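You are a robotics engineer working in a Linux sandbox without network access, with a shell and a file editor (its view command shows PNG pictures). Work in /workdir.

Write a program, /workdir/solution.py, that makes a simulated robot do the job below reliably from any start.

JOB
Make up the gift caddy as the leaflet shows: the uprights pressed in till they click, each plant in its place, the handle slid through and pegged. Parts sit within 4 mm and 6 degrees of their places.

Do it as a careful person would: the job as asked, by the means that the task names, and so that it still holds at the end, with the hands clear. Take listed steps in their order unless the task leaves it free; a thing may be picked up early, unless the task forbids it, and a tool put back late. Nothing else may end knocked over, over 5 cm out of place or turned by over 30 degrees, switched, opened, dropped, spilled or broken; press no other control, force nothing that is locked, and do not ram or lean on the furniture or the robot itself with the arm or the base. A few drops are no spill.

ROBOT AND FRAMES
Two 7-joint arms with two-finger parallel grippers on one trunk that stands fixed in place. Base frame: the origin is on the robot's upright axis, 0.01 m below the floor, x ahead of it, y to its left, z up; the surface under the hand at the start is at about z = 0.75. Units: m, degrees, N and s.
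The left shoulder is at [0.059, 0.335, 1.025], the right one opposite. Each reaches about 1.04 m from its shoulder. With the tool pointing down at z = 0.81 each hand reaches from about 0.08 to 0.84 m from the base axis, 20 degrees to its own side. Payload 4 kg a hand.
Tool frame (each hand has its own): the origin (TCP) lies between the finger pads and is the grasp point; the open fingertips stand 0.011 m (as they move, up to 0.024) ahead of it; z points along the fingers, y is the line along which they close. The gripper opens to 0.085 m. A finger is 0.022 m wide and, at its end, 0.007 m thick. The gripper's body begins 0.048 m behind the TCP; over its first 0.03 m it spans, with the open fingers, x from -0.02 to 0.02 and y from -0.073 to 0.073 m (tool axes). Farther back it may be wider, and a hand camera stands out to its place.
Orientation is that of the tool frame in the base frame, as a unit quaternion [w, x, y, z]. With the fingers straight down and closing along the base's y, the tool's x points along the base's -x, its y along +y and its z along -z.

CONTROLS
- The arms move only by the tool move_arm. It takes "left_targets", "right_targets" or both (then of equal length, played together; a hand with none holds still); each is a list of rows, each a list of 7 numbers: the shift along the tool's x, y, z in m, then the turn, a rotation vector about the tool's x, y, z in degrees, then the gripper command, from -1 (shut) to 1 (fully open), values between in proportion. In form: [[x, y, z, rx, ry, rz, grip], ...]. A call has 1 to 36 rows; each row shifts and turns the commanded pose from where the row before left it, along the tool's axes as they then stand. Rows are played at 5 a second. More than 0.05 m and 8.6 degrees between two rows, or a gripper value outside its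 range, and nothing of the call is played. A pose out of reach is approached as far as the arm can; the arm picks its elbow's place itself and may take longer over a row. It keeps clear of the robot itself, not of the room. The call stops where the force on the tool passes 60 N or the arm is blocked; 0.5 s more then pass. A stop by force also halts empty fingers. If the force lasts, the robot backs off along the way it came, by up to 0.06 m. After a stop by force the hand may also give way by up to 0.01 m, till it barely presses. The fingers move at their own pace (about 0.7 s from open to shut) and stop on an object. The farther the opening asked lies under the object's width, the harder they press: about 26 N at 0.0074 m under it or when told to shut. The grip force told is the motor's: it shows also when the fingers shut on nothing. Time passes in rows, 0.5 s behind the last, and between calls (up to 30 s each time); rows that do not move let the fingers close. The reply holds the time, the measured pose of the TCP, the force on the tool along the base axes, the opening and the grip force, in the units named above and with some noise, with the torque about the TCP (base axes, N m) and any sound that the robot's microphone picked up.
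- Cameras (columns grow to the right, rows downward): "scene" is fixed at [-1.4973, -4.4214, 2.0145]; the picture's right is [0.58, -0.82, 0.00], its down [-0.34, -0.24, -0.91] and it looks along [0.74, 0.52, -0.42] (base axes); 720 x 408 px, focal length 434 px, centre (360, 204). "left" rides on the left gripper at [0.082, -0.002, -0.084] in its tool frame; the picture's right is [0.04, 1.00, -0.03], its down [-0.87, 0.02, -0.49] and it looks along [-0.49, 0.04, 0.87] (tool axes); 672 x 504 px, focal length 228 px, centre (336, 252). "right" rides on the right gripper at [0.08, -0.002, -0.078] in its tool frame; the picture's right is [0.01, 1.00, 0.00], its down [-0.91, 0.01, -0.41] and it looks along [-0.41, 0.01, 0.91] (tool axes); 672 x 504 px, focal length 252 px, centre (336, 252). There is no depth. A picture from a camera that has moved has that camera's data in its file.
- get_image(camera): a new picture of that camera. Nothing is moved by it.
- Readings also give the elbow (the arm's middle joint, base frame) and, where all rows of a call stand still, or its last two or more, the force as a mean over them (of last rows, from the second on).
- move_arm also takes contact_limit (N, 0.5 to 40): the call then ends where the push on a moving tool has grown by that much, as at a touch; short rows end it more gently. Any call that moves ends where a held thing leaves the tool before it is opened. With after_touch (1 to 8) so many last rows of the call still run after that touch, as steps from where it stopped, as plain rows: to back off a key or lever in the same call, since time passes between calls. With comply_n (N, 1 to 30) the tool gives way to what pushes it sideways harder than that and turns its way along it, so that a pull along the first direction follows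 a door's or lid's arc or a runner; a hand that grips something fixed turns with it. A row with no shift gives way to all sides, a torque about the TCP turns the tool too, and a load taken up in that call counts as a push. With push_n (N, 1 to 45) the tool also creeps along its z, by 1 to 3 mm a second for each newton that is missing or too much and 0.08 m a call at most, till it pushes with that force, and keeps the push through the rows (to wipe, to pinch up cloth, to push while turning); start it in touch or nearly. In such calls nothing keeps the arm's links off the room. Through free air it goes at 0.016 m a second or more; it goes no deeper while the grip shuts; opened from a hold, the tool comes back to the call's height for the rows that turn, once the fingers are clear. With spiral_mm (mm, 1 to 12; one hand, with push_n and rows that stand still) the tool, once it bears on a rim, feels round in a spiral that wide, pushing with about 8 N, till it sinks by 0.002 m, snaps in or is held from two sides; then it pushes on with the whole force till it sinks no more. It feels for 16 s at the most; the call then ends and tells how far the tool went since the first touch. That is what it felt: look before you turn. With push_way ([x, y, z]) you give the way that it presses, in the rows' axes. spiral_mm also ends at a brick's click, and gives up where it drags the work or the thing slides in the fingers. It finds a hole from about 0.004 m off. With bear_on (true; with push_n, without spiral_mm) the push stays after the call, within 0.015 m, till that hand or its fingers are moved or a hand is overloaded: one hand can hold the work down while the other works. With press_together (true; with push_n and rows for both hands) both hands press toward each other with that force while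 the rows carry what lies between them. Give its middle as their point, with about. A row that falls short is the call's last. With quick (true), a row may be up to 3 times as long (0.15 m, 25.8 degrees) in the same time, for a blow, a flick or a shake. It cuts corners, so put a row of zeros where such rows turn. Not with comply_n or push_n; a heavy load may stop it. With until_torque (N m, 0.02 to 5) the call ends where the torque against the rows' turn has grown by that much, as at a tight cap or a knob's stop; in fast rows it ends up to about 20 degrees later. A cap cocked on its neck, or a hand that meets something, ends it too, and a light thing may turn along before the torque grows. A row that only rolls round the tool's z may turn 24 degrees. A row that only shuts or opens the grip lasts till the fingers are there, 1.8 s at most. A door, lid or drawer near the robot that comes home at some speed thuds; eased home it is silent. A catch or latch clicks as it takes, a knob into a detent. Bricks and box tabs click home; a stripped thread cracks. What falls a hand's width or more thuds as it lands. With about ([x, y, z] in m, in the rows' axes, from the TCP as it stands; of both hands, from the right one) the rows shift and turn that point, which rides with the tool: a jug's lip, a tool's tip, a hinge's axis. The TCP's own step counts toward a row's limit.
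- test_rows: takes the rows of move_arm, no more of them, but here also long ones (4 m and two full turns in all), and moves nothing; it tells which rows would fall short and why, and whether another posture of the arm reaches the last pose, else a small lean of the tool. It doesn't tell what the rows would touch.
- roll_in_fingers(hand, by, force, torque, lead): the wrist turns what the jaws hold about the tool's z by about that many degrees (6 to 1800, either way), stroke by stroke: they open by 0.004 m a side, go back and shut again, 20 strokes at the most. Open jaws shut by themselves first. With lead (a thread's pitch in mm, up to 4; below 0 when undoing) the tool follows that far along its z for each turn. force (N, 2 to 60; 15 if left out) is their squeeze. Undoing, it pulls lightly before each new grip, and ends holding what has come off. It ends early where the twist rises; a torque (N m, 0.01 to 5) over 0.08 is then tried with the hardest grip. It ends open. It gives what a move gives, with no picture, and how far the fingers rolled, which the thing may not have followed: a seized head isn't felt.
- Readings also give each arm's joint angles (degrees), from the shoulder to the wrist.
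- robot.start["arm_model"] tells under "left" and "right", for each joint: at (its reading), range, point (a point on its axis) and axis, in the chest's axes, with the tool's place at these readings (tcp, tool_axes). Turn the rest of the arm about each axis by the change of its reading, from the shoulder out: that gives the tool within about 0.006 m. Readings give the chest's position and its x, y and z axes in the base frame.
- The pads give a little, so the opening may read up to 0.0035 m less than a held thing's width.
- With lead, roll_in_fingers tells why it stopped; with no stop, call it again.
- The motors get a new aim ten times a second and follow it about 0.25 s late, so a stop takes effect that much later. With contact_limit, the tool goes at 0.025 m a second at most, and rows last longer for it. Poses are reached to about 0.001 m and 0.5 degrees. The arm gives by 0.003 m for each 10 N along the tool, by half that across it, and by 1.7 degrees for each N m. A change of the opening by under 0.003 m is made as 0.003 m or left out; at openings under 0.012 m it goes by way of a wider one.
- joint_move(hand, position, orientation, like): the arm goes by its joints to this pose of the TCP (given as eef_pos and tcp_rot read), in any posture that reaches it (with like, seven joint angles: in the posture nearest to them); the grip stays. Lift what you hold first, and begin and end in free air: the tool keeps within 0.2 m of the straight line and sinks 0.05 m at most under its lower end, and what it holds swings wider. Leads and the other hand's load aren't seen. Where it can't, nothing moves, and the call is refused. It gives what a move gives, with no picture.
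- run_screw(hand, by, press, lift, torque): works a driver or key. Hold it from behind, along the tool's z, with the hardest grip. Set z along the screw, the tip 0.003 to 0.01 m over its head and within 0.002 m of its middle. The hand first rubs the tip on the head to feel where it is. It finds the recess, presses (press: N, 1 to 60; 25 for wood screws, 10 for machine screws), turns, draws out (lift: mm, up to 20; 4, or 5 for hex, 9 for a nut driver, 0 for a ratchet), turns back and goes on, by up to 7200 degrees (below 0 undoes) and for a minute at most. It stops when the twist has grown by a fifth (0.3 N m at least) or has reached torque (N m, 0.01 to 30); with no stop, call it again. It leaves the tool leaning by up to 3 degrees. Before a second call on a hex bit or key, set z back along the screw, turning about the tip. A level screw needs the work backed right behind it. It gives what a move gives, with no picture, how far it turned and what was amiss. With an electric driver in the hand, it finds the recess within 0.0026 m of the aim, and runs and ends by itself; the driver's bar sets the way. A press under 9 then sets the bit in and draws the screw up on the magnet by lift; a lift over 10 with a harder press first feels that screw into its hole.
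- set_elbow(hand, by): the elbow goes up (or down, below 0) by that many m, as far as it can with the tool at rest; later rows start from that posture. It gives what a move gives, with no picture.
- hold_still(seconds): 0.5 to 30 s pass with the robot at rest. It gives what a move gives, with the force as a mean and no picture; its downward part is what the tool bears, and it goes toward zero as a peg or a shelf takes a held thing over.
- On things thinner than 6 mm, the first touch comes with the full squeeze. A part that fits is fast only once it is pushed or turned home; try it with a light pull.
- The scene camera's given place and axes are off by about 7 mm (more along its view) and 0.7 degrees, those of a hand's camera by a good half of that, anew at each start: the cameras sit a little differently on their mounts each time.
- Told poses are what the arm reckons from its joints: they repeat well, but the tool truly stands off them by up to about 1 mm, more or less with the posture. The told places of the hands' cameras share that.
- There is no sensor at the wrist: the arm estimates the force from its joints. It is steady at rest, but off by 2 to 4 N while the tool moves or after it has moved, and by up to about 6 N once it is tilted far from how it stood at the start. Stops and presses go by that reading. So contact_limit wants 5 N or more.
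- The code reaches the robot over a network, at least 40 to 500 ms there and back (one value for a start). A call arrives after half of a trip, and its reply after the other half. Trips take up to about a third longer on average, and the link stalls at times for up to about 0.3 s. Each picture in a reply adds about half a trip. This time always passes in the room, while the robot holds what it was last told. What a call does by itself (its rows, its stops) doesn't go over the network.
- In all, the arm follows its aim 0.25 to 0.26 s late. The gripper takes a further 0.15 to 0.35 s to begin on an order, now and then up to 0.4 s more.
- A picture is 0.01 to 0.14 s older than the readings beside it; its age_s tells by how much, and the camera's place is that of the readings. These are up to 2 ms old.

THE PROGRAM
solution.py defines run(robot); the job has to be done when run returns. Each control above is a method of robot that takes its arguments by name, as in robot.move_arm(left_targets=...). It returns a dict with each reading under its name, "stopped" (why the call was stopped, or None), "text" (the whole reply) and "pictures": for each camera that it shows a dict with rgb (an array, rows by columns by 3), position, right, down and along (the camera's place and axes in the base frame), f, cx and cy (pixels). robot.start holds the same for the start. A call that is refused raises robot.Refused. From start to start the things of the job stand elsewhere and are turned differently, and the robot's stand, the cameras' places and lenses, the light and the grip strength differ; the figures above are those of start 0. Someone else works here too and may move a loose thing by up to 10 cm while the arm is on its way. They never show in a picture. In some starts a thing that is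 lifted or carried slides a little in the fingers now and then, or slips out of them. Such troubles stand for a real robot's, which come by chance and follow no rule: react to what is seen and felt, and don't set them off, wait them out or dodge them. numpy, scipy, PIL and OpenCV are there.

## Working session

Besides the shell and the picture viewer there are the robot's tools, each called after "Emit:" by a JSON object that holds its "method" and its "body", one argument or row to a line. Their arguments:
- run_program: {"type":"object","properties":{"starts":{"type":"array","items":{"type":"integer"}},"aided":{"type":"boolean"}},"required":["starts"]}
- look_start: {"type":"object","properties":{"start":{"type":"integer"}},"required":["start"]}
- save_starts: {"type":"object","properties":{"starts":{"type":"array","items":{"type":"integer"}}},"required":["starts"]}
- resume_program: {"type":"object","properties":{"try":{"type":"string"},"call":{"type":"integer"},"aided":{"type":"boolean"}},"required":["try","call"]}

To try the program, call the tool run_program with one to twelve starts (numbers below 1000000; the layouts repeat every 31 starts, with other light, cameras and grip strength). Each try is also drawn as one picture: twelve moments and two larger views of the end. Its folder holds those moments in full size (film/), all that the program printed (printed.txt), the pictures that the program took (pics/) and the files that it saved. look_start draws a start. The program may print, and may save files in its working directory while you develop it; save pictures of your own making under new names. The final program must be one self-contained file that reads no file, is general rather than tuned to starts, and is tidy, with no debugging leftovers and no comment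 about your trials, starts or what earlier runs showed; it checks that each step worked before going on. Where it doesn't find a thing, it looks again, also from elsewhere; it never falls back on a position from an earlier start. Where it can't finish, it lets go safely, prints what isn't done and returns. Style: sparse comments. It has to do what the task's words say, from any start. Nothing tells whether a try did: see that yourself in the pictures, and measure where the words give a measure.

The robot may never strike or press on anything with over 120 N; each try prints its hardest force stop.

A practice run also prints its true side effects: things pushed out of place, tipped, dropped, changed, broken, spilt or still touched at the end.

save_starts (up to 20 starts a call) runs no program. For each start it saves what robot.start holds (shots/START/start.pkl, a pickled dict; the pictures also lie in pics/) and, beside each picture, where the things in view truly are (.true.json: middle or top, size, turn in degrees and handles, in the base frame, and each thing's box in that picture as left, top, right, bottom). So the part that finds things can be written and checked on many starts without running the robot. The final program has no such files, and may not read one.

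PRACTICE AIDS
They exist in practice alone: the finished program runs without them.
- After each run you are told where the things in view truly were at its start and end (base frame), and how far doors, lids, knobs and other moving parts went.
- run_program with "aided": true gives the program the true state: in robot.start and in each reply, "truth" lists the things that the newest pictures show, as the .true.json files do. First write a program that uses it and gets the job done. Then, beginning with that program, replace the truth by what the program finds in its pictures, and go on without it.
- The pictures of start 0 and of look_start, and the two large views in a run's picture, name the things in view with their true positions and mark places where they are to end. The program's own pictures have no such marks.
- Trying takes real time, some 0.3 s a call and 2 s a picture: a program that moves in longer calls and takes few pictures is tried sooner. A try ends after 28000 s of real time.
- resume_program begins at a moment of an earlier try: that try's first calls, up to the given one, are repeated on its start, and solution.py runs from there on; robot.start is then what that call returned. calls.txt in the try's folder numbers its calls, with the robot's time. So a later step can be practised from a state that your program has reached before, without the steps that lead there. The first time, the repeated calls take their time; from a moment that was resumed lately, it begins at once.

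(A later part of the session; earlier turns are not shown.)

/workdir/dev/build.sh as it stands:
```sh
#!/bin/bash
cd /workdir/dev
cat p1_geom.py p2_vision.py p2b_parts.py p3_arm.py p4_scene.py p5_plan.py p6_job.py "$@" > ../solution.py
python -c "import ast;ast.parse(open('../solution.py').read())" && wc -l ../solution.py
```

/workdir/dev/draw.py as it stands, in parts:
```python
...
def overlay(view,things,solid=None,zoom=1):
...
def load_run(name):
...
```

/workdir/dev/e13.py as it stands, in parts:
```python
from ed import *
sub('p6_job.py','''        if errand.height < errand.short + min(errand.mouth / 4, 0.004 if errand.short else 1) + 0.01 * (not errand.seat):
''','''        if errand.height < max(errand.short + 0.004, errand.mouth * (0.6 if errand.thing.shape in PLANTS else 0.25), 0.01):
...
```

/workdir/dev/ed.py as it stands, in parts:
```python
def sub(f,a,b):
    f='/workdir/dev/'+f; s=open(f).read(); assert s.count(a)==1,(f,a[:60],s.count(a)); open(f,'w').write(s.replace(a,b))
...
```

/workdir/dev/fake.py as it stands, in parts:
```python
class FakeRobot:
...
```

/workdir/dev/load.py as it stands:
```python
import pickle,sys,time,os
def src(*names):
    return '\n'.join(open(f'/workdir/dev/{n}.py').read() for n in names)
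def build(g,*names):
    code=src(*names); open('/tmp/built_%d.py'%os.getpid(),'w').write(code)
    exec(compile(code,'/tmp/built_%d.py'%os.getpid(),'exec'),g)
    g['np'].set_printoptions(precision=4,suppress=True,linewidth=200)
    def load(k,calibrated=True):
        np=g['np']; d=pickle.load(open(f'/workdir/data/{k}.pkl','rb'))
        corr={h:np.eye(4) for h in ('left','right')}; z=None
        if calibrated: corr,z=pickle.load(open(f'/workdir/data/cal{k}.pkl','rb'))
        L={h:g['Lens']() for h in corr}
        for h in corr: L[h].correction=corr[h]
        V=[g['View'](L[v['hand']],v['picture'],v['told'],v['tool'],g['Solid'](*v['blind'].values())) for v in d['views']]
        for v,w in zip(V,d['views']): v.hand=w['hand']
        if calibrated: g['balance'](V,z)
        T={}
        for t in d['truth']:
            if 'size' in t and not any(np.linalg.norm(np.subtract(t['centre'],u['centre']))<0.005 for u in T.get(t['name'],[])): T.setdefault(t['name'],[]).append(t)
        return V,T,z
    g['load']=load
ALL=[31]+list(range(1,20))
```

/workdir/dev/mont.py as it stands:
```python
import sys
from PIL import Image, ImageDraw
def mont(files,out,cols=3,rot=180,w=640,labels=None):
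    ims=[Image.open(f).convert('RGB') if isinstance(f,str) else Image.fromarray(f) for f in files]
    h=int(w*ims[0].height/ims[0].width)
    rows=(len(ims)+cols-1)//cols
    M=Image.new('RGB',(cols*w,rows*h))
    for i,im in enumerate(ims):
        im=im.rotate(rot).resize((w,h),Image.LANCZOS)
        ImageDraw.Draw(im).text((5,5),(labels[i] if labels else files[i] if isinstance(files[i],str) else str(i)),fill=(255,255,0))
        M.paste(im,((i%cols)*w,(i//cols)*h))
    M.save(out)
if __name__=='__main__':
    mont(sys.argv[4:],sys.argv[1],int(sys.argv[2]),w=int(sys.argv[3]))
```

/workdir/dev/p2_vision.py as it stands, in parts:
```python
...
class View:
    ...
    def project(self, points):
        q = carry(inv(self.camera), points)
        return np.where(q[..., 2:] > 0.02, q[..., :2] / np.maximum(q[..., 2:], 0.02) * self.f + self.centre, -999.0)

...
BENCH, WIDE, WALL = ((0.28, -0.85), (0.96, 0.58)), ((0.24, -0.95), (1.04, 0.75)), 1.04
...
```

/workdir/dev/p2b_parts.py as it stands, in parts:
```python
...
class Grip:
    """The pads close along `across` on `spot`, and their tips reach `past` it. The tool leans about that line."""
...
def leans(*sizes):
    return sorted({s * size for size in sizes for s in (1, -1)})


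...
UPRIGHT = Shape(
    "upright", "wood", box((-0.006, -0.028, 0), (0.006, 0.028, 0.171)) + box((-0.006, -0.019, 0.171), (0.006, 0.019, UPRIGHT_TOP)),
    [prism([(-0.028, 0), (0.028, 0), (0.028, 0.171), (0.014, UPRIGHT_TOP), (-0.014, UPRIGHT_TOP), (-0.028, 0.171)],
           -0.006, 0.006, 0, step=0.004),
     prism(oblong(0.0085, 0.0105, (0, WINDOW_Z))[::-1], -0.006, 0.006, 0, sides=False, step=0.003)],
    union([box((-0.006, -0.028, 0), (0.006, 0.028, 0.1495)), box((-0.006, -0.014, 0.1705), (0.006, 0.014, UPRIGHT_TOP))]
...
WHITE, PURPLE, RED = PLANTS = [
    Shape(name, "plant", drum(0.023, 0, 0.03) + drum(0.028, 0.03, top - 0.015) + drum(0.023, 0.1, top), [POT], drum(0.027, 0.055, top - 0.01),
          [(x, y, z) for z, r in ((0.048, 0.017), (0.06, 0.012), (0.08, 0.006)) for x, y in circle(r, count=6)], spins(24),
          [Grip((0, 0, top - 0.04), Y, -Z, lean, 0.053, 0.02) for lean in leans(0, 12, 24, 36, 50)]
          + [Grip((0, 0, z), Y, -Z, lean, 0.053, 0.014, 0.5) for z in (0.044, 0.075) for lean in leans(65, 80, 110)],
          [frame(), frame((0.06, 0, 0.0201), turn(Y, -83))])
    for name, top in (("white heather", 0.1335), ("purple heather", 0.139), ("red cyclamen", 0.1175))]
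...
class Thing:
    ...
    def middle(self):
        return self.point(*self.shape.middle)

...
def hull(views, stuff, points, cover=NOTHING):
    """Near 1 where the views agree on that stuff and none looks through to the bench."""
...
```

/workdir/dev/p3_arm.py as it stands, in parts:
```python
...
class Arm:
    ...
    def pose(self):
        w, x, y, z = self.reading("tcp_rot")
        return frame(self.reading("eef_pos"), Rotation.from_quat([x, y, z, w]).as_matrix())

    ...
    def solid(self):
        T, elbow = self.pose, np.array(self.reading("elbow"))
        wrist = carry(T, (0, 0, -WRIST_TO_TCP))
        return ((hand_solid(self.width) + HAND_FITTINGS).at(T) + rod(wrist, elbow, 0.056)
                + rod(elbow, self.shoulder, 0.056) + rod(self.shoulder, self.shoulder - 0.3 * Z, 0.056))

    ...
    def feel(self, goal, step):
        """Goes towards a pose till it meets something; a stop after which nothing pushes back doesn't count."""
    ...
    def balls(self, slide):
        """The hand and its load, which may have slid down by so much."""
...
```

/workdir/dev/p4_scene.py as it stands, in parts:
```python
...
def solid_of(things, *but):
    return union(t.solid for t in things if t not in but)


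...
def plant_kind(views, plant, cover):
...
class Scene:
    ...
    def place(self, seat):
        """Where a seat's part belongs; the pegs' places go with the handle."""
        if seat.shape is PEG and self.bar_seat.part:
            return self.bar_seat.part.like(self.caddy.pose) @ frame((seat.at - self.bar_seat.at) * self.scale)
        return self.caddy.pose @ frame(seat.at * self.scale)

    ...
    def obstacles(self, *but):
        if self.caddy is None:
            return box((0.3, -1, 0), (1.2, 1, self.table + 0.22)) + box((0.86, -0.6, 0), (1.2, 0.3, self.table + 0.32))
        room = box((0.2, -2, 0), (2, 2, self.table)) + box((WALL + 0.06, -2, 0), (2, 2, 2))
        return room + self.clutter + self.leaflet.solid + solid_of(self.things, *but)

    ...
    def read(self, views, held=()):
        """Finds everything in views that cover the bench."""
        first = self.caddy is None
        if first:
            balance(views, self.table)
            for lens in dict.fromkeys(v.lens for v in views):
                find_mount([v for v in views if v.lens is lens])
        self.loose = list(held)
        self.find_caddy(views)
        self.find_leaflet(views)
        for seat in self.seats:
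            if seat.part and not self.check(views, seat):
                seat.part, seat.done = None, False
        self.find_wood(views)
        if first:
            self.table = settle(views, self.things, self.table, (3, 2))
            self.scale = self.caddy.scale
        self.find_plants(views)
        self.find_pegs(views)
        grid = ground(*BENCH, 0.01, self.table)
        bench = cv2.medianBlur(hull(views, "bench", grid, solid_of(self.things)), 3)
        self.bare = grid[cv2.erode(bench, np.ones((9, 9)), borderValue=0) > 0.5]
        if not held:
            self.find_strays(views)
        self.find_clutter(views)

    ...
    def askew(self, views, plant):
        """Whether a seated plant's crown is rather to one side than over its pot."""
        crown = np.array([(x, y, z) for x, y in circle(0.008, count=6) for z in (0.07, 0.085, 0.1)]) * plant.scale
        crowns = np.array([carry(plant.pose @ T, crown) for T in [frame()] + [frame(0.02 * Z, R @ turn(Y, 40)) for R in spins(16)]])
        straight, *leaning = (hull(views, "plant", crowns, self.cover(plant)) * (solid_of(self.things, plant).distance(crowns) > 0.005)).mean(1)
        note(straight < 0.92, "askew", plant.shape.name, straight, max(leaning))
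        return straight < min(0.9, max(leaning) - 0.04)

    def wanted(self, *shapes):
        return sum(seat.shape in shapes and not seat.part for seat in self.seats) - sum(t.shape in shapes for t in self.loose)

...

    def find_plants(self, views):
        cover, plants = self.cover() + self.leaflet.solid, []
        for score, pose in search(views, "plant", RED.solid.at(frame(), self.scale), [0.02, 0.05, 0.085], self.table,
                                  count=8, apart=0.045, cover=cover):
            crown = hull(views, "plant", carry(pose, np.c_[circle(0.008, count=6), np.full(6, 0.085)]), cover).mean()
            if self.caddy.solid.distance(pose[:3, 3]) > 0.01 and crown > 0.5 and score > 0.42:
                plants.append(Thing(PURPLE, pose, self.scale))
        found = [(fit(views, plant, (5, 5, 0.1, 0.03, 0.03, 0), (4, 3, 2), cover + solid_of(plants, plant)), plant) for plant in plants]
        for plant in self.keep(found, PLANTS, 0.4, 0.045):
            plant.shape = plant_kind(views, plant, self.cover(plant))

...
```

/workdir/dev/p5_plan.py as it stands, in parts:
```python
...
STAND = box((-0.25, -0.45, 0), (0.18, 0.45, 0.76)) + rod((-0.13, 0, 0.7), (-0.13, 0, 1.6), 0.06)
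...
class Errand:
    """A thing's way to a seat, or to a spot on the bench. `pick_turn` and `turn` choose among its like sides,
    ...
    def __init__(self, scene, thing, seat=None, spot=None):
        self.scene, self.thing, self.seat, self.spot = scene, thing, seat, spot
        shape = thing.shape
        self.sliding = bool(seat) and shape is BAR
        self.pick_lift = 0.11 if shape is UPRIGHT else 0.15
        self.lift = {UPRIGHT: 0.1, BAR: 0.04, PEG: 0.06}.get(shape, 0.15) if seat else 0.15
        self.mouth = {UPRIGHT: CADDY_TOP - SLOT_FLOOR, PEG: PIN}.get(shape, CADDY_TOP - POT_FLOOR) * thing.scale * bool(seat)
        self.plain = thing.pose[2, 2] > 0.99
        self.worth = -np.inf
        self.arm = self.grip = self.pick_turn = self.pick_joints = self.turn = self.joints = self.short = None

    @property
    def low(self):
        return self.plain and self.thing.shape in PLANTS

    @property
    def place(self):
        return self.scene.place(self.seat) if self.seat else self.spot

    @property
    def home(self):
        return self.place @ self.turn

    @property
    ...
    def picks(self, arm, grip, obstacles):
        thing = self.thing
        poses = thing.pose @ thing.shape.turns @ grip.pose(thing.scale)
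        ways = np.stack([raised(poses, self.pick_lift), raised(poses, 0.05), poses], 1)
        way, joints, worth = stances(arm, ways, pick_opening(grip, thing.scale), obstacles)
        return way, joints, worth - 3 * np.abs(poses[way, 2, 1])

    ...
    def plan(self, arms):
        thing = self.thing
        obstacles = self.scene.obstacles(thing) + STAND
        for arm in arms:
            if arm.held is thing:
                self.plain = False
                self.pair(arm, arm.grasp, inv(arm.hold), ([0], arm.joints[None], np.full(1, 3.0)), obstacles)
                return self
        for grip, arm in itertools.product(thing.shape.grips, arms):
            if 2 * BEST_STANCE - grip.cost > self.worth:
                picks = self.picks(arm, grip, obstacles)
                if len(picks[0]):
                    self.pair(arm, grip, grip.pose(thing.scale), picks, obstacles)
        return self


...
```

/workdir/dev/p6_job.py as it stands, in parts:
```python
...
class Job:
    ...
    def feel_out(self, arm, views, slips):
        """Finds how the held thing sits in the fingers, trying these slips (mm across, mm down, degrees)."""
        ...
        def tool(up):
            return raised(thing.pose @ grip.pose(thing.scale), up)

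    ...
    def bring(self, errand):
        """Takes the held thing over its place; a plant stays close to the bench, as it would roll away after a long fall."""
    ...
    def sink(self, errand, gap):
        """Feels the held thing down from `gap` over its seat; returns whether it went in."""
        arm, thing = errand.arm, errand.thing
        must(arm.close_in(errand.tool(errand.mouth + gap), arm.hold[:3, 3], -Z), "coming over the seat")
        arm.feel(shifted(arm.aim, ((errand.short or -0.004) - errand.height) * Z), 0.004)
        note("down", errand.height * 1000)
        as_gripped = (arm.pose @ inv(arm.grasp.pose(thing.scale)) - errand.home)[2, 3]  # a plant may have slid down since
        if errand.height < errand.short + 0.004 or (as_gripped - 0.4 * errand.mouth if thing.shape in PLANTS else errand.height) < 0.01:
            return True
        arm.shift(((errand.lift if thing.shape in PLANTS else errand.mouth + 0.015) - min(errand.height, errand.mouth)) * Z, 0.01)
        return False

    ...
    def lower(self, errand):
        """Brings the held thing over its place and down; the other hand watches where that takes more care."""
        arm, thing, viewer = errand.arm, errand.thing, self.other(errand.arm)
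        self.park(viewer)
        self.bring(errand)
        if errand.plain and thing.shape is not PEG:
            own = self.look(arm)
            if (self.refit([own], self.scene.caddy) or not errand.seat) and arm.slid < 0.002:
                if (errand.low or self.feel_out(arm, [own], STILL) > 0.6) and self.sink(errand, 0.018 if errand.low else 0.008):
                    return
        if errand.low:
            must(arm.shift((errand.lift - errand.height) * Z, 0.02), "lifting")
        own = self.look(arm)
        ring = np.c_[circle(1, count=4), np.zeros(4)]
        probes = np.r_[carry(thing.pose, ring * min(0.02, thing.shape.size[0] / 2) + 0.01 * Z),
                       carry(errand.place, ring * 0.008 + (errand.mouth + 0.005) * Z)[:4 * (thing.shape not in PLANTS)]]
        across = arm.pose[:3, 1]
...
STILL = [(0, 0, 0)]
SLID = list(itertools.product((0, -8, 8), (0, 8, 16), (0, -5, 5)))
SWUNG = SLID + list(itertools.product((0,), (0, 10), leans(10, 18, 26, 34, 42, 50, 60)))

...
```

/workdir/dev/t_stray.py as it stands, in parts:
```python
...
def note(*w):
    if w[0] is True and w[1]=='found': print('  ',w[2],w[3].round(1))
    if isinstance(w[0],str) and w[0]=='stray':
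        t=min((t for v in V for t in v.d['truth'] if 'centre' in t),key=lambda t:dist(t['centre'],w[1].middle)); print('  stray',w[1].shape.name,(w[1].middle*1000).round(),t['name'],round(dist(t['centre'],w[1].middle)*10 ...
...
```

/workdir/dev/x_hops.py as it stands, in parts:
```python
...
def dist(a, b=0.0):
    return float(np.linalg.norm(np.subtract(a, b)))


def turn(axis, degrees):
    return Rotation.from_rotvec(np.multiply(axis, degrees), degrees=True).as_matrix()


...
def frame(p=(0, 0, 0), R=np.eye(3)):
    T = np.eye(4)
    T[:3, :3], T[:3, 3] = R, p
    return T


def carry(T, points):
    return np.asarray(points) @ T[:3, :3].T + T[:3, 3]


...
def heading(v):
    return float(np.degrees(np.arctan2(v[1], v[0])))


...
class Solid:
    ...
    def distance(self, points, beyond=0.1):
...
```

```bash
cd /workdir; grep -h "in hand upright" runs/03[34]_start*/log.txt | awk '{print $6}' | sort | uniq -c; cat dev/draw.py | head -70; cat dev/t_stray.py
```

```text
      1 q0.31
      1 q0.32
      1 q0.75
      1 q0.78
      3 q0.82
      1 q0.83
      4 q0.84
      1 q0.86
      2 q0.88
      2 q0.89
      5 q0.90
      4 q0.91
      1 q0.92
      3 q0.93
      2 q0.94
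      6 q0.95
      3 q0.96
      7 q0.97
      4 q0.98
      2 q0.99
      1 q1.00
def load_scene(k):
    d=pickle.load(open(f'/workdir/data/scene{k}.pkl','rb')); S=Scene(); S.table,S.scale=d['table'],d['scale']
    shapes={s.name:s for s in [CADDY,LEAFLET,UPRIGHT,BAR,PEG,*PLANTS]}
    th=[Thing(shapes[n],p,s) for n,p,s in d['things']]; S.caddy,S.leaflet,S.loose=th[0],th[1],th[2:]; S.clutter=Solid(*d['clutter']); S.bare=d['bare']; return S
def overlay(view,things,solid=None,zoom=1):
    im=cv2.resize(view.rgb,None,fx=zoom,fy=zoom,interpolation=cv2.INTER_CUBIC)
    def dot(P,c):
        for u,v in view.project(P):
            if view.framed(np.array([u,v])): cv2.circle(im,(int((u+.5)*zoom),int((v+.5)*zoom)),int(zoom>2)+int(zoom>5),c,-1)
    for t in things:
        o=t.shape.outline; P=carry(t.pose,o[:,:3]*t.scale); s=unit(view.eye-P)
        f=np.stack([((o[:,k:k+3]@t.pose[:3,:3].T)*s).sum(1) for k in (6,9)])
        dot(P[(f.max(0)>0)&((f.min(0)<0)|(o[:,12]>0))],(0,255,255))
    if solid is not None and len(solid.radius): dot(solid.balls(0.004)[0],(255,255,0))
    return im
def load_run(name):
    D=pickle.load(open(f'/workdir/runs/{name}/views.pkl','rb')); shapes={s.name:s for s in [CADDY,LEAFLET,UPRIGHT,BAR,PEG,*PLANTS]}; out={}
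    last={d['hand']:d['lens'] for d in D}
    for d in D:
        L=Lens(); L.correction,L.cast=last[d['hand']] if not d['things'] else d['lens']
        v=View(L,dict(rgb=cv2.imdecode(d['png'],1),f=d['f'],cx=d['centre'][0],cy=d['centre'][1]),d['told'],d['tool'],Solid(*d['blind'])); v.d=d
        S=Scene(); S.table,S.scale=d['table'],d['scale']
        if d['things']:
            th=[Thing(shapes[n],p,s) for n,p,s in d['things']]; S.caddy,S.leaflet,S.loose=th[0],th[1],th[2:]
        for s,(p,f) in zip(S.seats,d.get('seats',[])): s.part,s.done=(None if p is None else Thing(s.shape,p,S.scale)),f
        for s,f in zip(S.seats,d.get('filled',[])):
            if f: s.part,s.done=Thing(s.shape,S.place(s),S.scale),True
        if 'clutter' in d: S.clutter=Solid(*d['clutter'])
        v.scene=S; v.held=next((S.things[i+('filled' in d)] for i in d['held'].values()),None); out[d['n']]=v
    return out
def crop(view,im,point,zoom,half=(110,82)):
    u,v=((view.project(point)+.5)*zoom).astype(int); h=np.multiply(half,zoom).astype(int)
    return np.pad(im,((2000,2000),(2000,2000),(0,0)))[v+2000-h[1]:v+2000+h[1],u+2000-h[0]:u+2000+h[0]]

def show_edges(view,thing,reach,cover,zoom,im=None):
    if im is None: im=cv2.resize(np.clip(view.rgb*1.5,0,255).astype(np.uint8),None,fx=zoom,fy=zoom,interpolation=cv2.INTER_CUBIC)
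    e=Edges(view,thing,reach,cover); P=view.project(carry(thing.pose,e.local*thing.scale)); m=e.misses(thing.pose,thing.scale)
    for p,n,d in zip(P,e.normal,m):
        a,b=((p+.5)*zoom).astype(int),((p-n*d+.5)*zoom).astype(int)
        cv2.line(im,tuple(map(int,a)),tuple(map(int,b)),(255,255,0),1); cv2.circle(im,tuple(map(int,a)),2,(0,255,255),-1)
    return im
from load import *
from mont import mont
import time
build(globals(),'p1_geom','p2_vision','p2b_parts','p3_arm','p4_scene','draw')
def note(*w):
    if w[0] is True and w[1]=='found': print('  ',w[2],w[3].round(1))
    if isinstance(w[0],str) and w[0]=='stray':
        t=min((t for v in V for t in v.d['truth'] if 'centre' in t),key=lambda t:dist(t['centre'],w[1].middle)); print('  stray',w[1].shape.name,(w[1].middle*1000).round(),t['name'],round(dist(t['centre'],w[1].middle)*1000),t.get('tilt'))
for a in sys.argv[1:]:
    run,n=a.split(':'); n=int(n); R=load_run(run); K=[k for k in R if k<=n][-13:]; V=[R[k] for k in K]; S=V[-1].scene; t=time.time(); print(a); S.read(V); print('  t',round(time.time()-t),[(t.shape.name,(t.pose[:2,3]*1000).round()) for t in S.loose if t.shape in PLANTS])
```

```bash
cd /workdir/dev; mkdir -p bak/r034; cp p*.py debug.py bak/r034/; cat ed.py; python - <<'E'
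from ed import *
sub('p6_job.py','''        as_gripped = (arm.pose @ inv(arm.grasp.pose(thing.scale)) - errand.home)[2, 3]  # a plant may have slid down since
        if errand.height < errand.short + 0.004 or (as_gripped - 0.4 * errand.mouth if thing.shape in PLANTS else errand.height) < 0.01:
            return True
''','''        as_gripped = (arm.pose @ inv(arm.grasp.pose(thing.scale)) - errand.home)[2, 3]  # a plant may have slid down since
        left = as_gripped - 0.4 * errand.mouth if thing.shape in PLANTS else errand.height - 0.55 * errand.mouth * (thing.shape is UPRIGHT)
        if self.rig.clicked or errand.height < errand.short + 0.004 or left < 0.01:
            return True
''')
sub('p6_job.py','''self.feel_out(arm, [own], STILL) > 0.6)''','''self.feel_out(arm, [own], STILL) > 0.8)''')
sub('p6_job.py','''SLID = list(itertools.product((0, -8, 8), (0, 8, 16), (0, -5, 5)))
SWUNG = SLID + list(itertools.product((0,), (0, 10), leans(10, 18, 26, 34, 42, 50, 60)))''','''SLID = list(itertools.product((0, -8, 8), (0, 8, 16), (0, -5, 5)))
SWUNG = SLID + list(itertools.product((0,), (0, 10), leans(10, 18, 26, 34, 42, 50, 60)))''')
sub('p5_plan.py','''        self.plain = thing.pose[2, 2] > 0.99
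''','''        self.plain = thing.pose[2, 2] > 0.99
        self.low = self.plain and shape in PLANTS and thing.pose[2, 3] < scene.table + 0.003
''')
sub('p5_plan.py','''    @property
    def low(self):
        return self.plain and self.thing.shape in PLANTS

''','')
sub('p5_plan.py','''                self.plain = False
''','''                self.plain = self.low = False
''')
E
grep -n "TROUBLE\|in hand\|PLAN" ../runs/034_start62/log.txt | head -20 | cut -c1-170; cat slipstat.py | head -30
```

```text
def sub(f,a,b):
    f='/workdir/dev/'+f; s=open(f).read(); assert s.count(a)==1,(f,a[:60],s.count(a)); open(f,'w').write(s.replace(a,b))
def cut(f,a,b,new):
    f='/workdir/dev/'+f; s=open(f).read(); assert s.count(a)==1,(f,a[:60],s.count(a)); i=s.index(a); j=s.index(b,i); open(f,'w').write(s[:i]+new+s[j:])
5:44 83 PLAN right upright [620.7 -216.6] w12 lean 12 short 0 worth 6.4 seat [113.3 0.0 5.5]
11:59 138 in hand upright q0.91 d [-0.6 -1.4 0.0] [-0.4 0.0 -0.1] err [-0.1 0.1 0.6] tilt 0
27:80 166 PLAN right upright [634.5 -282.5] w12 lean 24 short 0 worth 6.0 seat [-113.3 0.0 5.5]
35:100 197 in hand upright q0.32 d [-22.5 -1.9 -9.7] [-0.5 5.4 0.0] err [-13.7 56.8 -4.1] tilt 41
36:100 197 TROUBLE the upright can't be made out in the fingers
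37:100 197 PLAN right upright [660.7 86.2] w12 lean 24 short 0 worth 4.5 seat [-113.3 0.0 5.5]
40:107 213 in hand upright q0.31 d [-49.8 -6.0 -0.2] [-1.7 17.7 0.1] err [-20.6 53.7 1.0] tilt 40
41:107 213 TROUBLE the upright can't be made out in the fingers
47:127 256 PLAN right upright [499.9 -530.6] w12 lean 24 short 0 worth 2.7 seat [-113.3 0.0 5.5]
49:130 272 TROUBLE the upright slipped out of the fingers
58:172 360 PLAN left upright [494.9 -443.6] w56 lean 41 short 0 worth 2.5 None
63:181 405 TROUBLE the fingers didn't close on the upright
72:228 509 PLAN right upright [490.4 -446.8] w56 lean -25 short 0 worth 4.7 seat [-113.3 0.0 5.5]
79:248 582 in hand upright q0.78 d [0.4 -0.1 -1.0] [-0.3 -0.2 -0.3] err [-0.0 -0.6 -0.2] tilt 1
82:253 587 in hand upright q0.90 d [-0.0 0.4 0.1] [0.1 0.1 -0.2] err [0.2 -0.1 -1.2] tilt 0
99:277 626 PLAN left white heather [670.4 462.6] w53 lean 65 short 0 worth 2.5 seat [-68.0 44.0 6.0]
104:308 685 in hand white heather q0.87 d [2.2 -1.9 1.5] [-0.5 -1.4 -3.0] err [-0.1 0.2 0.5] tilt 3
110:319 699 PLAN right red cyclamen [531.1 61.4] w53 lean 24 short 0 worth 6.2 seat [0.0 44.0 6.0]
119:355 761 PLAN left purple heather [743.5 312.6] w53 lean 36 short 0 worth 5.7 seat [68.0 44.0 6.0]
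124:386 813 in hand purple heather q0.85 d [1.8 -0.2 0.2] [0.7 -0.9 0.9] err [-1.8 -0.8 0.9] tilt 0
import glob,re,sys
rows=[]
for f in sorted(sum((glob.glob(f'/workdir/runs/{a}_start*/log.txt') for a in sys.argv[1:]),[])):
    cur=None
    for l in open(f):
        w=l.split()
        if len(w)<3: continue
        if w[2]=='PLAN':
            m=re.search(r'PLAN (\w+) (.*?) \[.*w(\d+) lean (\S+)',l); cur=dict(run=f.split('/')[3],arm=m[1],name=m[2],lean=int(m[4]),g=None,end=None,slip=False,ev=[]); rows.append(cur)
        elif cur and w[2]=='grip': cur['g']=(int(w[0]),int(w[1]),*map(float,w[3:6]))
        elif cur and cur['g'] and not cur['end']:
            if 'left the tool' in l: cur['ev'].append((int(w[0])-cur['g'][0],w[3],l[l.rindex('['):].strip()))
            if w[2]=='poise' or 'TROUBLE' in l: cur['end']=int(w[1]); cur['slip']='slipped' in l or "didn't hold" in l
rows=[r for r in rows if r['g'] and r['end']]
for n in sorted({r['name'] for r in rows}):
    R=[r for r in rows if r['name']==n]; print(n,len(R),'slips',sum(r['slip'] for r in R),'time',sum(r['end']-r['g'][1] for r in R),{l:(sum(abs(r['lean'])==l for r in R),sum(abs(r['lean'])==l and r['slip'] for r in R)) for l in sorted({abs(r['lean']) for r in R})})
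for r in rows:
    if r['slip'] or r['ev']: print(r['run'],r['arm'][0],r['name'][:6],r['lean'],r['g'],'t',r['end']-r['g'][1],r['slip'],r['ev'])
```

```bash
cd /workdir/dev; python - <<'E'
from ed import *
sub('p6_job.py','''(0, 8, 16), (0, -5, 5)))
''','''(0, 8, 16), (0, -5, 5))) + [(0, 24, 0), (0, 32, 0)]
''')
sub('p6_job.py','''        self.bring(errand)
        if errand.plain and''','''        self.bring(errand)
        if not errand.seat and self.stalls > 3:
            return arm.feel(errand.tool(-0.02), 0.005)
        if errand.plain and''')
sub('p4_scene.py','''    def find_plants(self, views):
        cover, plants = self.cover() + self.leaflet.solid, []
''','''    def find_potted(self, views):
        """Finds plants that are in the caddy's holes without having been seen to go there."""
        for seat in self.seats:
            if seat.shape in PLANTS and not seat.part and self.wanted(*PLANTS) > 0:
                plant, cover = Thing(seat.shape, self.place(seat), self.scale), self.cover()
                filled = hull(views, "plant", carry(plant.pose, plant.shape.core * self.scale), cover).mean()
                note(filled > 0.2, "potted", seat, filled)
                if filled > 0.75 and not self.askew(views, plant):
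                    plant.shape = plant_kind(views, plant, cover)
                    if plant.shape is seat.shape:
                        seat.part, seat.done = plant, True
                    else:
                        self.loose.append(plant)

    def find_plants(self, views):
        cover, plants = self.cover() + self.leaflet.solid, []
''')
sub('p4_scene.py','''        self.find_plants(views)
''','''        self.find_plants(views)
        self.find_potted(views)
''')
E
sed -i "s/    if w\[0\] is True and w\[1\]=='found'/    if isinstance(w[0],(bool,np.bool_)) and w[0] and w[1]=='potted': print('  potted',w[2].at,w[3])\n    if w[0] is True and w[1]=='found'/" t_stray.py
grep -n "TROUBLE\|found plant\|PLAN" ../runs/034_start44/log.txt | cut -c1-150 | head -30; python t_stray.py 034_start44:343
```

```text
3:45 111 found plant [7.5 7.0 6.7 6.6 6.3 6.1]
5:45 111 PLAN right upright [570.3 -499.0] w12 lean 0 short 0 worth 6.4 seat [-113.3 0.0 5.5]
26:80 202 PLAN right upright [570.0 -565.3] w12 lean 0 short 0 worth 6.3 seat [113.3 0.0 5.5]
48:115 262 PLAN right red cyclamen [461.8 82.9] w53 lean 0 short 0 worth 6.5 seat [0.0 44.0 6.0]
57:148 340 PLAN right white heather [441.9 -1.0] w53 lean -12 short 0 worth 6.6 seat [-68.0 44.0 6.0]
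66:180 397 PLAN right purple heather [656.8 53.0] w53 lean 24 short 0 worth 6.0 seat [68.0 44.0 6.0]
70:198 429 TROUBLE the purple heather slipped out of the fingers
78:241 529 found plant [7.2 6.9 6.8]
80:241 529 found plant [8.8 8.8 8.8 8.7 5.6 5.5 5.4 5.1]
82:241 529 PLAN right purple heather [569.6 238.9] w53 lean 24 short 0 worth 5.7 seat [68.0 44.0 6.0]
91:277 627 PLAN right white heather [542.5 86.3] w53 lean -12 short 0 worth 6.0 seat [68.0 -44.0 6.0]
95:300 683 TROUBLE the white heather slipped out of the fingers
104:343 778 found plant [7.3]
106:343 778 found plant [8.5 8.5 8.3 8.2 5.5 5.5 5.1 5.1]
108:343 778 found plant [6.7 6.6 6.4 6.3 5.9 5.4 5.4 5.3]
110:343 778 PLAN right red cyclamen [462.8 226.7] w53 lean 12 short 0 worth 6.3 seat [0.0 -44.0 6.0]
119:377 871 PLAN right purple heather [727.6 -47.9] w53 lean -36 short 0 worth 3.5 None
138:456 1033 found plant [8.0]
140:456 1033 found plant [6.0 5.7 5.7 5.0 4.9 4.8 4.8 4.8]
142:456 1033 PLAN right purple heather [429.6 -48.4] w53 lean -12 short 0 worth 5.8 seat [-68.0 -44.0 6.0]
151:487 1119 TROUBLE the white heather: out of reach
163:530 1228 found plant [6.8 5.0 5.0 4.7 4.6 4.6 4.3 4.3]
165:530 1228 TROUBLE the white heather: out of reach
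177:574 1367 found plant [6.7 5.9 5.7 5.6 5.6 5.2 5.2 5.2]
179:574 1367 TROUBLE the white heather: out of reach
191:618 1509 found plant [7.1 6.5 6.0 5.9 5.8 4.9 4.9 4.8]
193:618 1509 TROUBLE the white heather: out of reach
205:661 1643 found plant [6.2 6.1 6.0 5.9 5.7 5.7 5.7 5.6]
207:661 1643 TROUBLE the white heather: out of reach
034_start44:343
   wood [8.9 7.2 6.4 6. ]
   plant [7.3]
  potted [-0.068 -0.044  0.006] 0.23294105
  potted [ 0.    -0.044  0.006] 0.36368477
  potted [ 0.068 -0.044  0.006] 1.0
   red [6.8 5.6]
   plant [8.5 8.4 8.3 8.2 5.7 5.6 5.  4.7]
  stray purple heather [ 734. -118.  778.] mini heather 2 83
  t 39 [('red cyclamen', array([463., 227.])), ('purple heather', array([727., -48.]))]
```

```bash
cd /workdir/dev; cat par.sh; cat > t_pot.py <<'E'
from load import *
import glob,re
build(globals(),'p1_geom','p2_vision','p2b_parts','p3_arm','p4_scene','draw')
for f in sorted(glob.glob('/workdir/runs/03[0-4]_start*/log.txt')+glob.glob('/workdir/runs/029_start*/log.txt'))[int(sys.argv[1])::2]:
    run=f.split('/')[3]
    ns=sorted({int(l.split()[0]) for l in open(f) if ' found plant' in l})[1:3]
    if not ns: continue
    try: R=load_run(run)
    except Exception as e: continue
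    for n in ns:
        K=[k for k in R if k<=n][-13:]; V=[R[k] for k in K]; S=V[-1].scene
        if K[-1]!=n: continue
        out=[]
        for seat in S.seats[2:8]:
            plant=Thing(seat.shape,S.place(seat),S.scale); cover=S.cover(seat.part)
            out.append(('F' if seat.part else 'e')+'%.2f'%hull(V,'plant',carry(plant.pose,plant.shape.core*S.scale),cover).mean())
        print(run,n,*out,flush=True)
    del R
E
(python t_pot.py 0 > /tmp/a0 & python t_pot.py 1 > /tmp/a1; wait); cat /tmp/a0 /tmp/a1
```

```text
#!/bin/bash
export OMP_NUM_THREADS=1 OPENBLAS_NUM_THREADS=1
cd /workdir/dev; python $1 31 1 2 3 4 5 6 7 8 9 > /tmp/a.txt 2>&1 & python $1 10 11 12 13 14 15 16 17 18 19 > /tmp/b.txt 2>&1; wait; cat /tmp/a.txt /tmp/b.txt
029_start36 180 e0.07 e0.07 e0.22 e0.11 e0.22 e0.64
029_start36 251 e0.56 e0.27 e0.24 e0.28 e0.14 e0.46
033_start38 112 e0.07 e0.03 e0.10 e0.09 e0.11 e0.19
033_start38 347 F1.00 F0.94 F1.00 e0.07 e0.04 e0.18
033_start41 314 F0.99 F0.99 F1.00 e0.08 e0.23 F1.00
033_start41 433 F1.00 F0.99 F1.00 e0.29 F0.89 F1.00
033_start66 238 F0.98 F1.00 e0.16 e0.15 e0.13 e0.27
033_start66 297 F1.00 F1.00 e0.19 e0.08 e0.09 e0.23
034_start38 110 e0.06 e0.03 e0.09 e0.07 e0.07 e0.18
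034_start38 437 F1.00 F0.95 F1.00 F1.00 e0.27 F1.00
029_start7 111 e0.06 e0.01 e0.08 e0.07 e0.06 e0.15
029_start7 426 F1.00 F0.94 F1.00 F1.00 e0.16 F1.00
033_start37 174 e0.19 e0.08 e0.13 e0.16 e0.12 e0.14
033_start37 272 e0.19 F0.99 e0.13 e0.20 e0.15 e0.20
033_start45 180 e0.17 e0.10 e0.23 e0.19 e0.16 e0.20
033_start45 431 F1.00 F0.99 F1.00 F1.00 e0.33 F1.00
033_start67 171 e0.35 e0.29 e0.38 e0.24 e0.19 e0.28
034_start37 174 e0.17 e0.07 e0.14 e0.15 e0.12 e0.15
034_start41 348 F0.99 F0.98 F1.00 e0.08 e0.25 F0.97
034_start44 241 F1.00 F1.00 e0.31 e0.14 e0.16 e0.28
034_start44 343 F1.00 F1.00 F1.00 e0.24 e0.28 e1.00
034_start46 207 F1.00 e0.90 e0.32 e0.25 e0.31 e0.35
034_start62 127 e0.28 e0.13 e0.14 e0.12 e0.07 e0.17
034_start62 172 e0.12 e0.10 e0.22 e0.11 e0.07 e0.19
```

```bash
cd /workdir/dev; grep -n "TROUBLE\|found plant\|PLAN\|stray" ../runs/034_start46/log.txt | cut -c1-150 | sed -n 4,12p; python - <<'E'
import pickle
D=pickle.load(open('/workdir/runs/034_start46/views.pkl','rb'))
seen={}
for d in D:
    if 165<d['n']<=207:
        for t in d['truth']:
            if 'cyc' in t['name'] or 'caddy' in t['name']: seen[tuple(t.get('centre',()))]=(t['name'],t.get('tilt'),t.get('turn'))
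print(seen)
E
```

```text
48:114 225 PLAN right white heather [544.4 81.7] w53 lean -24 short 0 worth 6.3 seat [-68.0 44.0 6.0]
57:144 273 PLAN right red cyclamen [522.0 277.8] w53 lean 24 short 0 worth 5.7 seat [0.0 44.0 6.0]
61:164 312 TROUBLE the red cyclamen slipped out of the fingers
68:207 391 found plant [8.6 8.4 8.2 7.6]
70:207 391 found plant [6.6 5.3 5.0 5.0 4.9 4.9 4.8 4.8]
71:207 391 stray red cyclamen q1.00 d [0.0 0.0 0.0] [0.0 0.0 0.0] err [-0.4 1.8 0.4] tilt 0
72:207 391 PLAN right red cyclamen [663.7 -92.3] w53 lean 12 short 0 worth 6.5 seat [0.0 44.0 6.0]
82:237 471 PLAN left purple heather [698.9 136.3] w53 lean 50 short 16 worth 4.7 seat [68.0 44.0 6.0]
94:280 546 PLAN left purple heather [547.5 375.4] w53 lean -12 short 0 worth 6.3 seat [-68.0 -44.0 6.0]
{(0.659, -0.093, 0.761): ('plant caddy', 0, None), (0.662, -0.093, 0.837): ('mini cyclamen', 0, None), (0.682, 0.334, 0.799): ('mini cyclamen', 0, None)}
```

```bash
cd /workdir/dev; sed -i "s/carry(plant.pose,plant.shape.core\*S.scale)/carry(plant.pose,np.array([(x,y,z) for x,y in circle(0.008,count=6) for z in (0.07,0.085,0.1)])*S.scale)/" t_pot.py; (python t_pot.py 0 > /tmp/a0 & python t_pot.py 1 > /tmp/a1; wait); cat /tmp/a0 /tmp/a1
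```

```text
029_start36 180 e0.03 e0.08 e0.08 e0.08 e0.25 e0.49
029_start36 251 e0.60 e0.14 e0.08 e0.27 e0.11 e0.24
033_start38 112 e0.00 e0.00 e0.01 e0.07 e0.17 e0.16
033_start38 347 F1.00 F0.91 F1.00 e0.07 e0.17 e0.16
033_start41 314 F0.94 F1.00 F1.00 e0.06 e0.23 F0.96
033_start41 433 F0.97 F0.99 F1.00 e0.16 F0.91 F0.93
033_start66 238 F0.93 F1.00 e0.01 e0.10 e0.17 e0.14
033_start66 297 F0.88 F1.00 e0.01 e0.08 e0.12 e0.13
034_start38 110 e0.00 e0.00 e0.00 e0.04 e0.12 e0.14
034_start38 437 F1.00 F0.96 F1.00 F1.00 e0.29 F1.00
029_start7 111 e0.00 e0.00 e0.01 e0.04 e0.11 e0.16
029_start7 426 F1.00 F0.96 F1.00 F1.00 e0.21 F1.00
033_start37 174 e0.12 e0.03 e0.01 e0.06 e0.08 e0.03
033_start37 272 e0.04 F1.00 e0.02 e0.14 e0.10 e0.03
033_start45 180 e0.05 e0.02 e0.02 e0.12 e0.22 e0.07
033_start45 431 F1.00 F1.00 F1.00 F1.00 e0.36 F1.00
033_start67 171 e0.14 e0.19 e0.14 e0.15 e0.15 e0.09
034_start37 174 e0.09 e0.03 e0.00 e0.06 e0.11 e0.02
034_start41 348 F0.99 F0.99 F1.00 e0.07 e0.23 F1.00
034_start44 241 F1.00 F0.98 e0.05 e0.03 e0.14 e0.07
034_start44 343 F1.00 F0.99 F1.00 e0.09 e0.17 e1.00
034_start46 207 F1.00 e0.87 e0.04 e0.15 e0.36 e0.17
034_start62 127 e0.05 e0.02 e0.01 e0.03 e0.09 e0.05
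034_start62 172 e0.01 e0.02 e0.02 e0.10 e0.06 e0.10
```

```bash
cd /workdir/dev; sed -i 's/if filled > 0.75 and/if filled > 0.78 and/' p4_scene.py; cat fake.py | head -40; cat t_why.py | head -40; grep -n "TROUBLE\|stray" ../runs/033_start38/log.txt | cut -c1-150
```

```text
class FakeRobot:
    class Refused(Exception): pass
    def __init__(s,k=1):
        s.start=pickle.load(open('/workdir/shots/1/start.pkl','rb')); s.chains={h:Chain(SIDE[h],np.array([.059,.333*SIDE[h],1.025])) for h in HANDS}; s.hops=0
    def state(s,h,q):
        T,e,_=s.chains[h].forward(q); x,y,z,w=Rotation.from_matrix(T[:3,:3]).as_quat()
        return {'stopped':None,h+'_eef_pos':T[:3,3],h+'_tcp_rot':[w,x,y,z],h+'_joint angles':q,h+'_elbow':e}
    def joint_move(s,hand,position,orientation,like): s.hops+=1; return s.state(hand,like)
from load import *
build(globals(),'p1_geom','p2_vision','p2b_parts','p3_arm','p4_scene','p5_plan','p6_job','draw','fake')
R=load_run(sys.argv[1]); n=min(R,key=lambda k:abs(k-int(sys.argv[2]))); S=R[n].scene; J=Job(FakeRobot()); J.scene=S
print(n,S.scale,[(s.shape.name,s.at) for s in S.due])
seat=S.due[0]; th=next(t for t in S.loose if t.shape is seat.shape); C=inv(S.caddy.pose)
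print('clutter',np.c_[carry(C,S.clutter.centre),S.clutter.half]*1000)
for t in S.fitted: print(t.shape.name,(C@t.pose)[:3,3]*1000,t.scale)
for g in th.shape.grips[:9]:
    P=S.place(seat)@th.shape.turns@g.pose(th.scale)
    print(g.lean,(room(P,hand_balls(round(put_opening(g,th.scale)*1000)),S.obstacles(th))*1000).round().astype(int))
print(S.caddy.pose[:2,3],heading(S.caddy.pose[:3,0]))
g=next(g for g in th.shape.grips if g.lean==0); P=S.place(seat)@th.shape.turns@g.pose(th.scale); ob=S.obstacles(th)+STAND
for up in (0,.02,.04,.075,.15): print(up,(room(shifted(P,up*Z),hand_balls(round(put_opening(g,th.scale)*1000)),ob)*1000).round().astype(int))
for a in J.arms:
    q,w=a.chain.styles(np.stack([shifted(P,.15*Z),P],1)); print(a.name,w.max(1).round(1))
88:302 681 TROUBLE the purple heather slipped out of the fingers
116:409 933 TROUBLE the white heather slipped out of the fingers
129:451 1029 stray white heather q1.00 d [0.0 0.0 0.0] [0.0 0.0 0.0] err [0.9 0.3 0.4] tilt 83
139:484 1127 TROUBLE the white heather: out of reach
152:525 1224 stray white heather q1.00 d [0.0 0.0 0.0] [0.0 0.0 0.0] err [0.8 -0.7 0.2] tilt 83
153:525 1224 TROUBLE the white heather: out of reach
166:569 1362 stray white heather q1.00 d [0.0 0.0 0.0] [0.0 0.0 0.0] err [0.9 -0.5 0.5] tilt 83
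167:569 1362 TROUBLE the white heather: out of reach
180:614 1502 stray white heather q1.00 d [0.0 0.0 0.0] [0.0 0.0 0.0] err [1.0 -0.3 0.4] tilt 83
181:614 1502 TROUBLE the white heather: out of reach
194:659 1645 stray white heather q1.00 d [0.0 0.0 0.0] [0.0 0.0 0.0] err [1.3 -0.5 0.5] tilt 83
195:659 1645 TROUBLE the white heather: out of reach
```

```bash
cd /workdir/dev; cat > t_lie.py <<'E'
from load import *
build(globals(),'p1_geom','p2_vision','p2b_parts','p3_arm','p4_scene','p5_plan','p6_job','draw','fake')
R=load_run('033_start38'); n=min(k for k in R if k>525); S=R[n].scene; J=Job(FakeRobot()); J.scene=S
th=next(t for t in S.loose if t.shape is WHITE); print(th.pose.round(3), S.leaflet.pose.round(3), S.table)
ob=S.obstacles(th)+STAND; E=Errand(S,th)
for z in (0.03,0.044,0.06,0.075,0.09):
  for past in (0.014,0.004):
    out=[]
    for lean in leans(30,40,50,65,80,95,110,125,140,155):
        g=Grip((0,0,z),Y,-Z,lean,0.053,past)
        w=max(E.picks(a,g,ob)[2].max(initial=-np.inf) for a in J.arms)
        if w>-np.inf: out.append((lean,round(float(w),1)))
    print(z,past,out)
K=[k for k in R if k<=525][-13:]
v=min((R[k] for k in K),key=lambda v:dist(v.project(th.middle),(336,252)))
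cv2.imwrite('/tmp/m.png',overlay(v,[th,S.leaflet])[...,::-1])
E
python t_lie.py
```

```text
[[ 0.088 -0.297  0.951  0.846]
 [ 0.027  0.955  0.295  0.01 ]
 [-0.996  0.     0.092  0.757]
 [ 0.     0.     0.     1.   ]] [[ 0.998 -0.056 -0.009  0.939]
 [ 0.056  0.998 -0.001 -0.424]
 [ 0.009  0.     1.     0.737]
 [ 0.     0.     0.     1.   ]] 0.733939969969064
0.03 0.014 [(-125, 2.8), (-110, -0.4), (110, -0.4), (125, 3.1), (140, 3.1), (155, 3.2)]
0.03 0.004 [(-125, 3.1), (-110, 1.7), (110, 1.7), (125, 3.4), (140, 3.3), (155, 3.3)]
0.044 0.014 [(-125, 2.4), (125, 2.7), (140, 2.9), (155, 3.2)]
0.044 0.004 [(-125, 2.7), (-110, -0.3), (110, -0.2), (125, 3.1), (140, 3.2), (155, 3.3)]
0.06 0.014 [(-125, 0.9), (125, 0.9), (140, 2.9), (155, 3.2)]
0.06 0.004 [(-140, 0.9), (-125, 2.3), (-110, 0.0), (110, 0.2), (125, 2.5), (140, 3.0), (155, 3.3)]
0.075 0.014 [(-125, 1.0), (125, 1.0), (140, 2.9), (155, 3.2)]
0.075 0.004 [(-140, 1.3), (-125, 2.1), (-110, 0.3), (110, 0.3), (125, 2.1), (140, 3.0), (155, 3.3)]
0.09 0.014 [(-125, 1.0), (125, 1.0), (140, 2.9), (155, 3.1)]
0.09 0.004 [(-140, 1.8), (-125, 1.8), (125, 1.8), (140, 3.0), (155, 3.2)]
```

View /tmp/m.png

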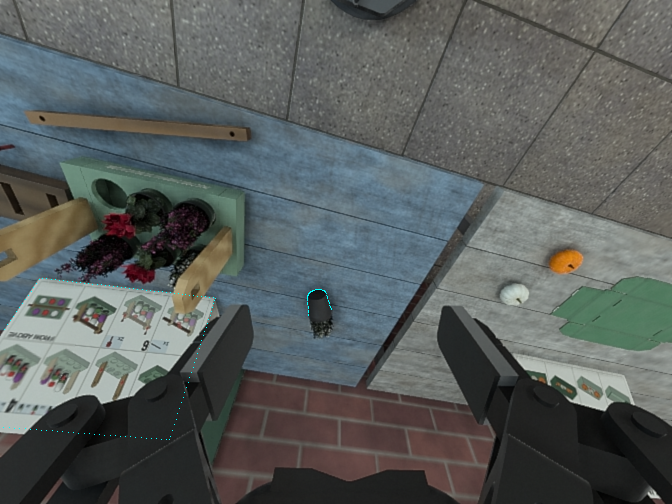

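```bash
cd /workdir/dev; cat > t_lie2.py <<'E'
from load import *
build(globals(),'p1_geom','p2_vision','p2b_parts','p3_arm','p4_scene','p5_plan','p6_job','draw','fake')
R=load_run('033_start38'); n=min(k for k in R if k>525); S=R[n].scene; J=Job(FakeRobot()); J.scene=S; del R
th=next(t for t in S.loose if t.shape is WHITE); ob=S.obstacles(th)+STAND; rng=np.random.default_rng(1)
print(BENCH,WIDE,WALL)
sets={'old':[g for g in WHITE.grips if abs(g.lean)>45],
 '138':[Grip((0,0,0.044),Y,-Z,l,0.053,0.014) for l in leans(138)],
 '138s':[Grip((0,0,0.044),Y,-Z,l,0.053,0.008) for l in leans(138)],
 '45':[Grip((0,0,0.06),Y,-Z,l,0.053,0.014) for l in leans(45)],
 '30':[Grip((0,0,0.09),Y,-Z,l,0.053,0.014) for l in leans(30)]}
rows=[]
while len(rows)<150:
    th.pose=frame((rng.uniform(.38,1.02),rng.uniform(-.72,.5),S.table),turn(Z,rng.uniform(0,360)))@frame(WHITE.rests[1][:3,3],WHITE.rests[1][:3,:3])
    P,r=th.solid.balls()
    if ((solid_of(S.things,th)+S.clutter+S.leaflet.solid).distance(P)-r).min()<0.003: continue
    E=Errand(S,th); w=[max(E.picks(a,g,ob)[2].max(initial=-np.inf) for a in J.arms for g in G) for G in sets.values()]
    rows.append(w)
    if w[0]==-np.inf: print((th.middle[:2]*1000).round(),round(heading(th.pose[:3,2])),np.round(w,1))
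E
python t_lie2.py
```

```text
((0.28, -0.85), (0.96, 0.58)) ((0.24, -0.95), (1.04, 0.75)) 1.04
[1004.  166.] 15 [-inf  2.4  2.7 -inf -inf]
[932.  59.] 112 [-inf -inf -inf -inf -inf]
[1018. -432.] -88 [-inf -inf -inf -inf -inf]
[1000.  233.] 105 [-inf -inf -inf -inf -inf]
[1000. -238.] -74 [-inf -inf -inf -inf -inf]
[ 857. -188.] -105 [-inf -inf -inf -inf -inf]
[ 962. -707.] -71 [-inf -inf -inf -inf -inf]
[938. 178.] 37 [-inf -inf  1.2 -inf -inf]
[995. 259.] 62 [-inf -inf -inf -inf -inf]
[1001.  192.] -58 [-inf -inf -inf -inf -inf]
[967.  34.] -138 [-inf -inf -inf -inf -inf]
[ 859. -647.] -120 [-inf -inf -inf -inf -inf]
[ 994. -154.] 121 [-inf -inf -inf -inf -inf]
[993.  76.] 31 [-inf -inf -inf -inf -inf]
[967. -99.] -71 [-inf -inf -inf -inf -inf]
[1015. -233.] -72 [-inf -inf -inf -inf -inf]
[ 902. -159.] -82 [-inf -inf -inf -inf -inf]
[966. 316.] -100 [-inf -inf -inf -inf -inf]
[969. 339.] -131 [-inf -inf -inf -inf   1.]
[955. 170.] -33 [-inf  3.   3.1 -inf -inf]
[980. 389.] 77 [-inf -inf -inf -inf -inf]
[ 883. -116.] -99 [-inf -inf -inf -inf -inf]
[ 842. -122.] 103 [-inf -inf -inf -inf  1.5]
[1004.  180.] 119 [-inf -inf -inf -inf -inf]
[ 864. -535.] -108 [-inf -inf -inf -inf -inf]
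```

```bash
cd /workdir/dev; python - <<'E'
from ed import *
sub('p2b_parts.py','''for z in (0.044, 0.075) for lean in leans(65, 80, 110)],''','''for z in (0.044, 0.075) for lean in leans(65, 80, 110)]
          + [Grip((0, 0, 0.044), Y, -Z, lean, 0.053, 0.009, 0.5) for lean in leans(135)],''')
E
./build.sh debug.py
```

```text
2234 ../solution.py
```

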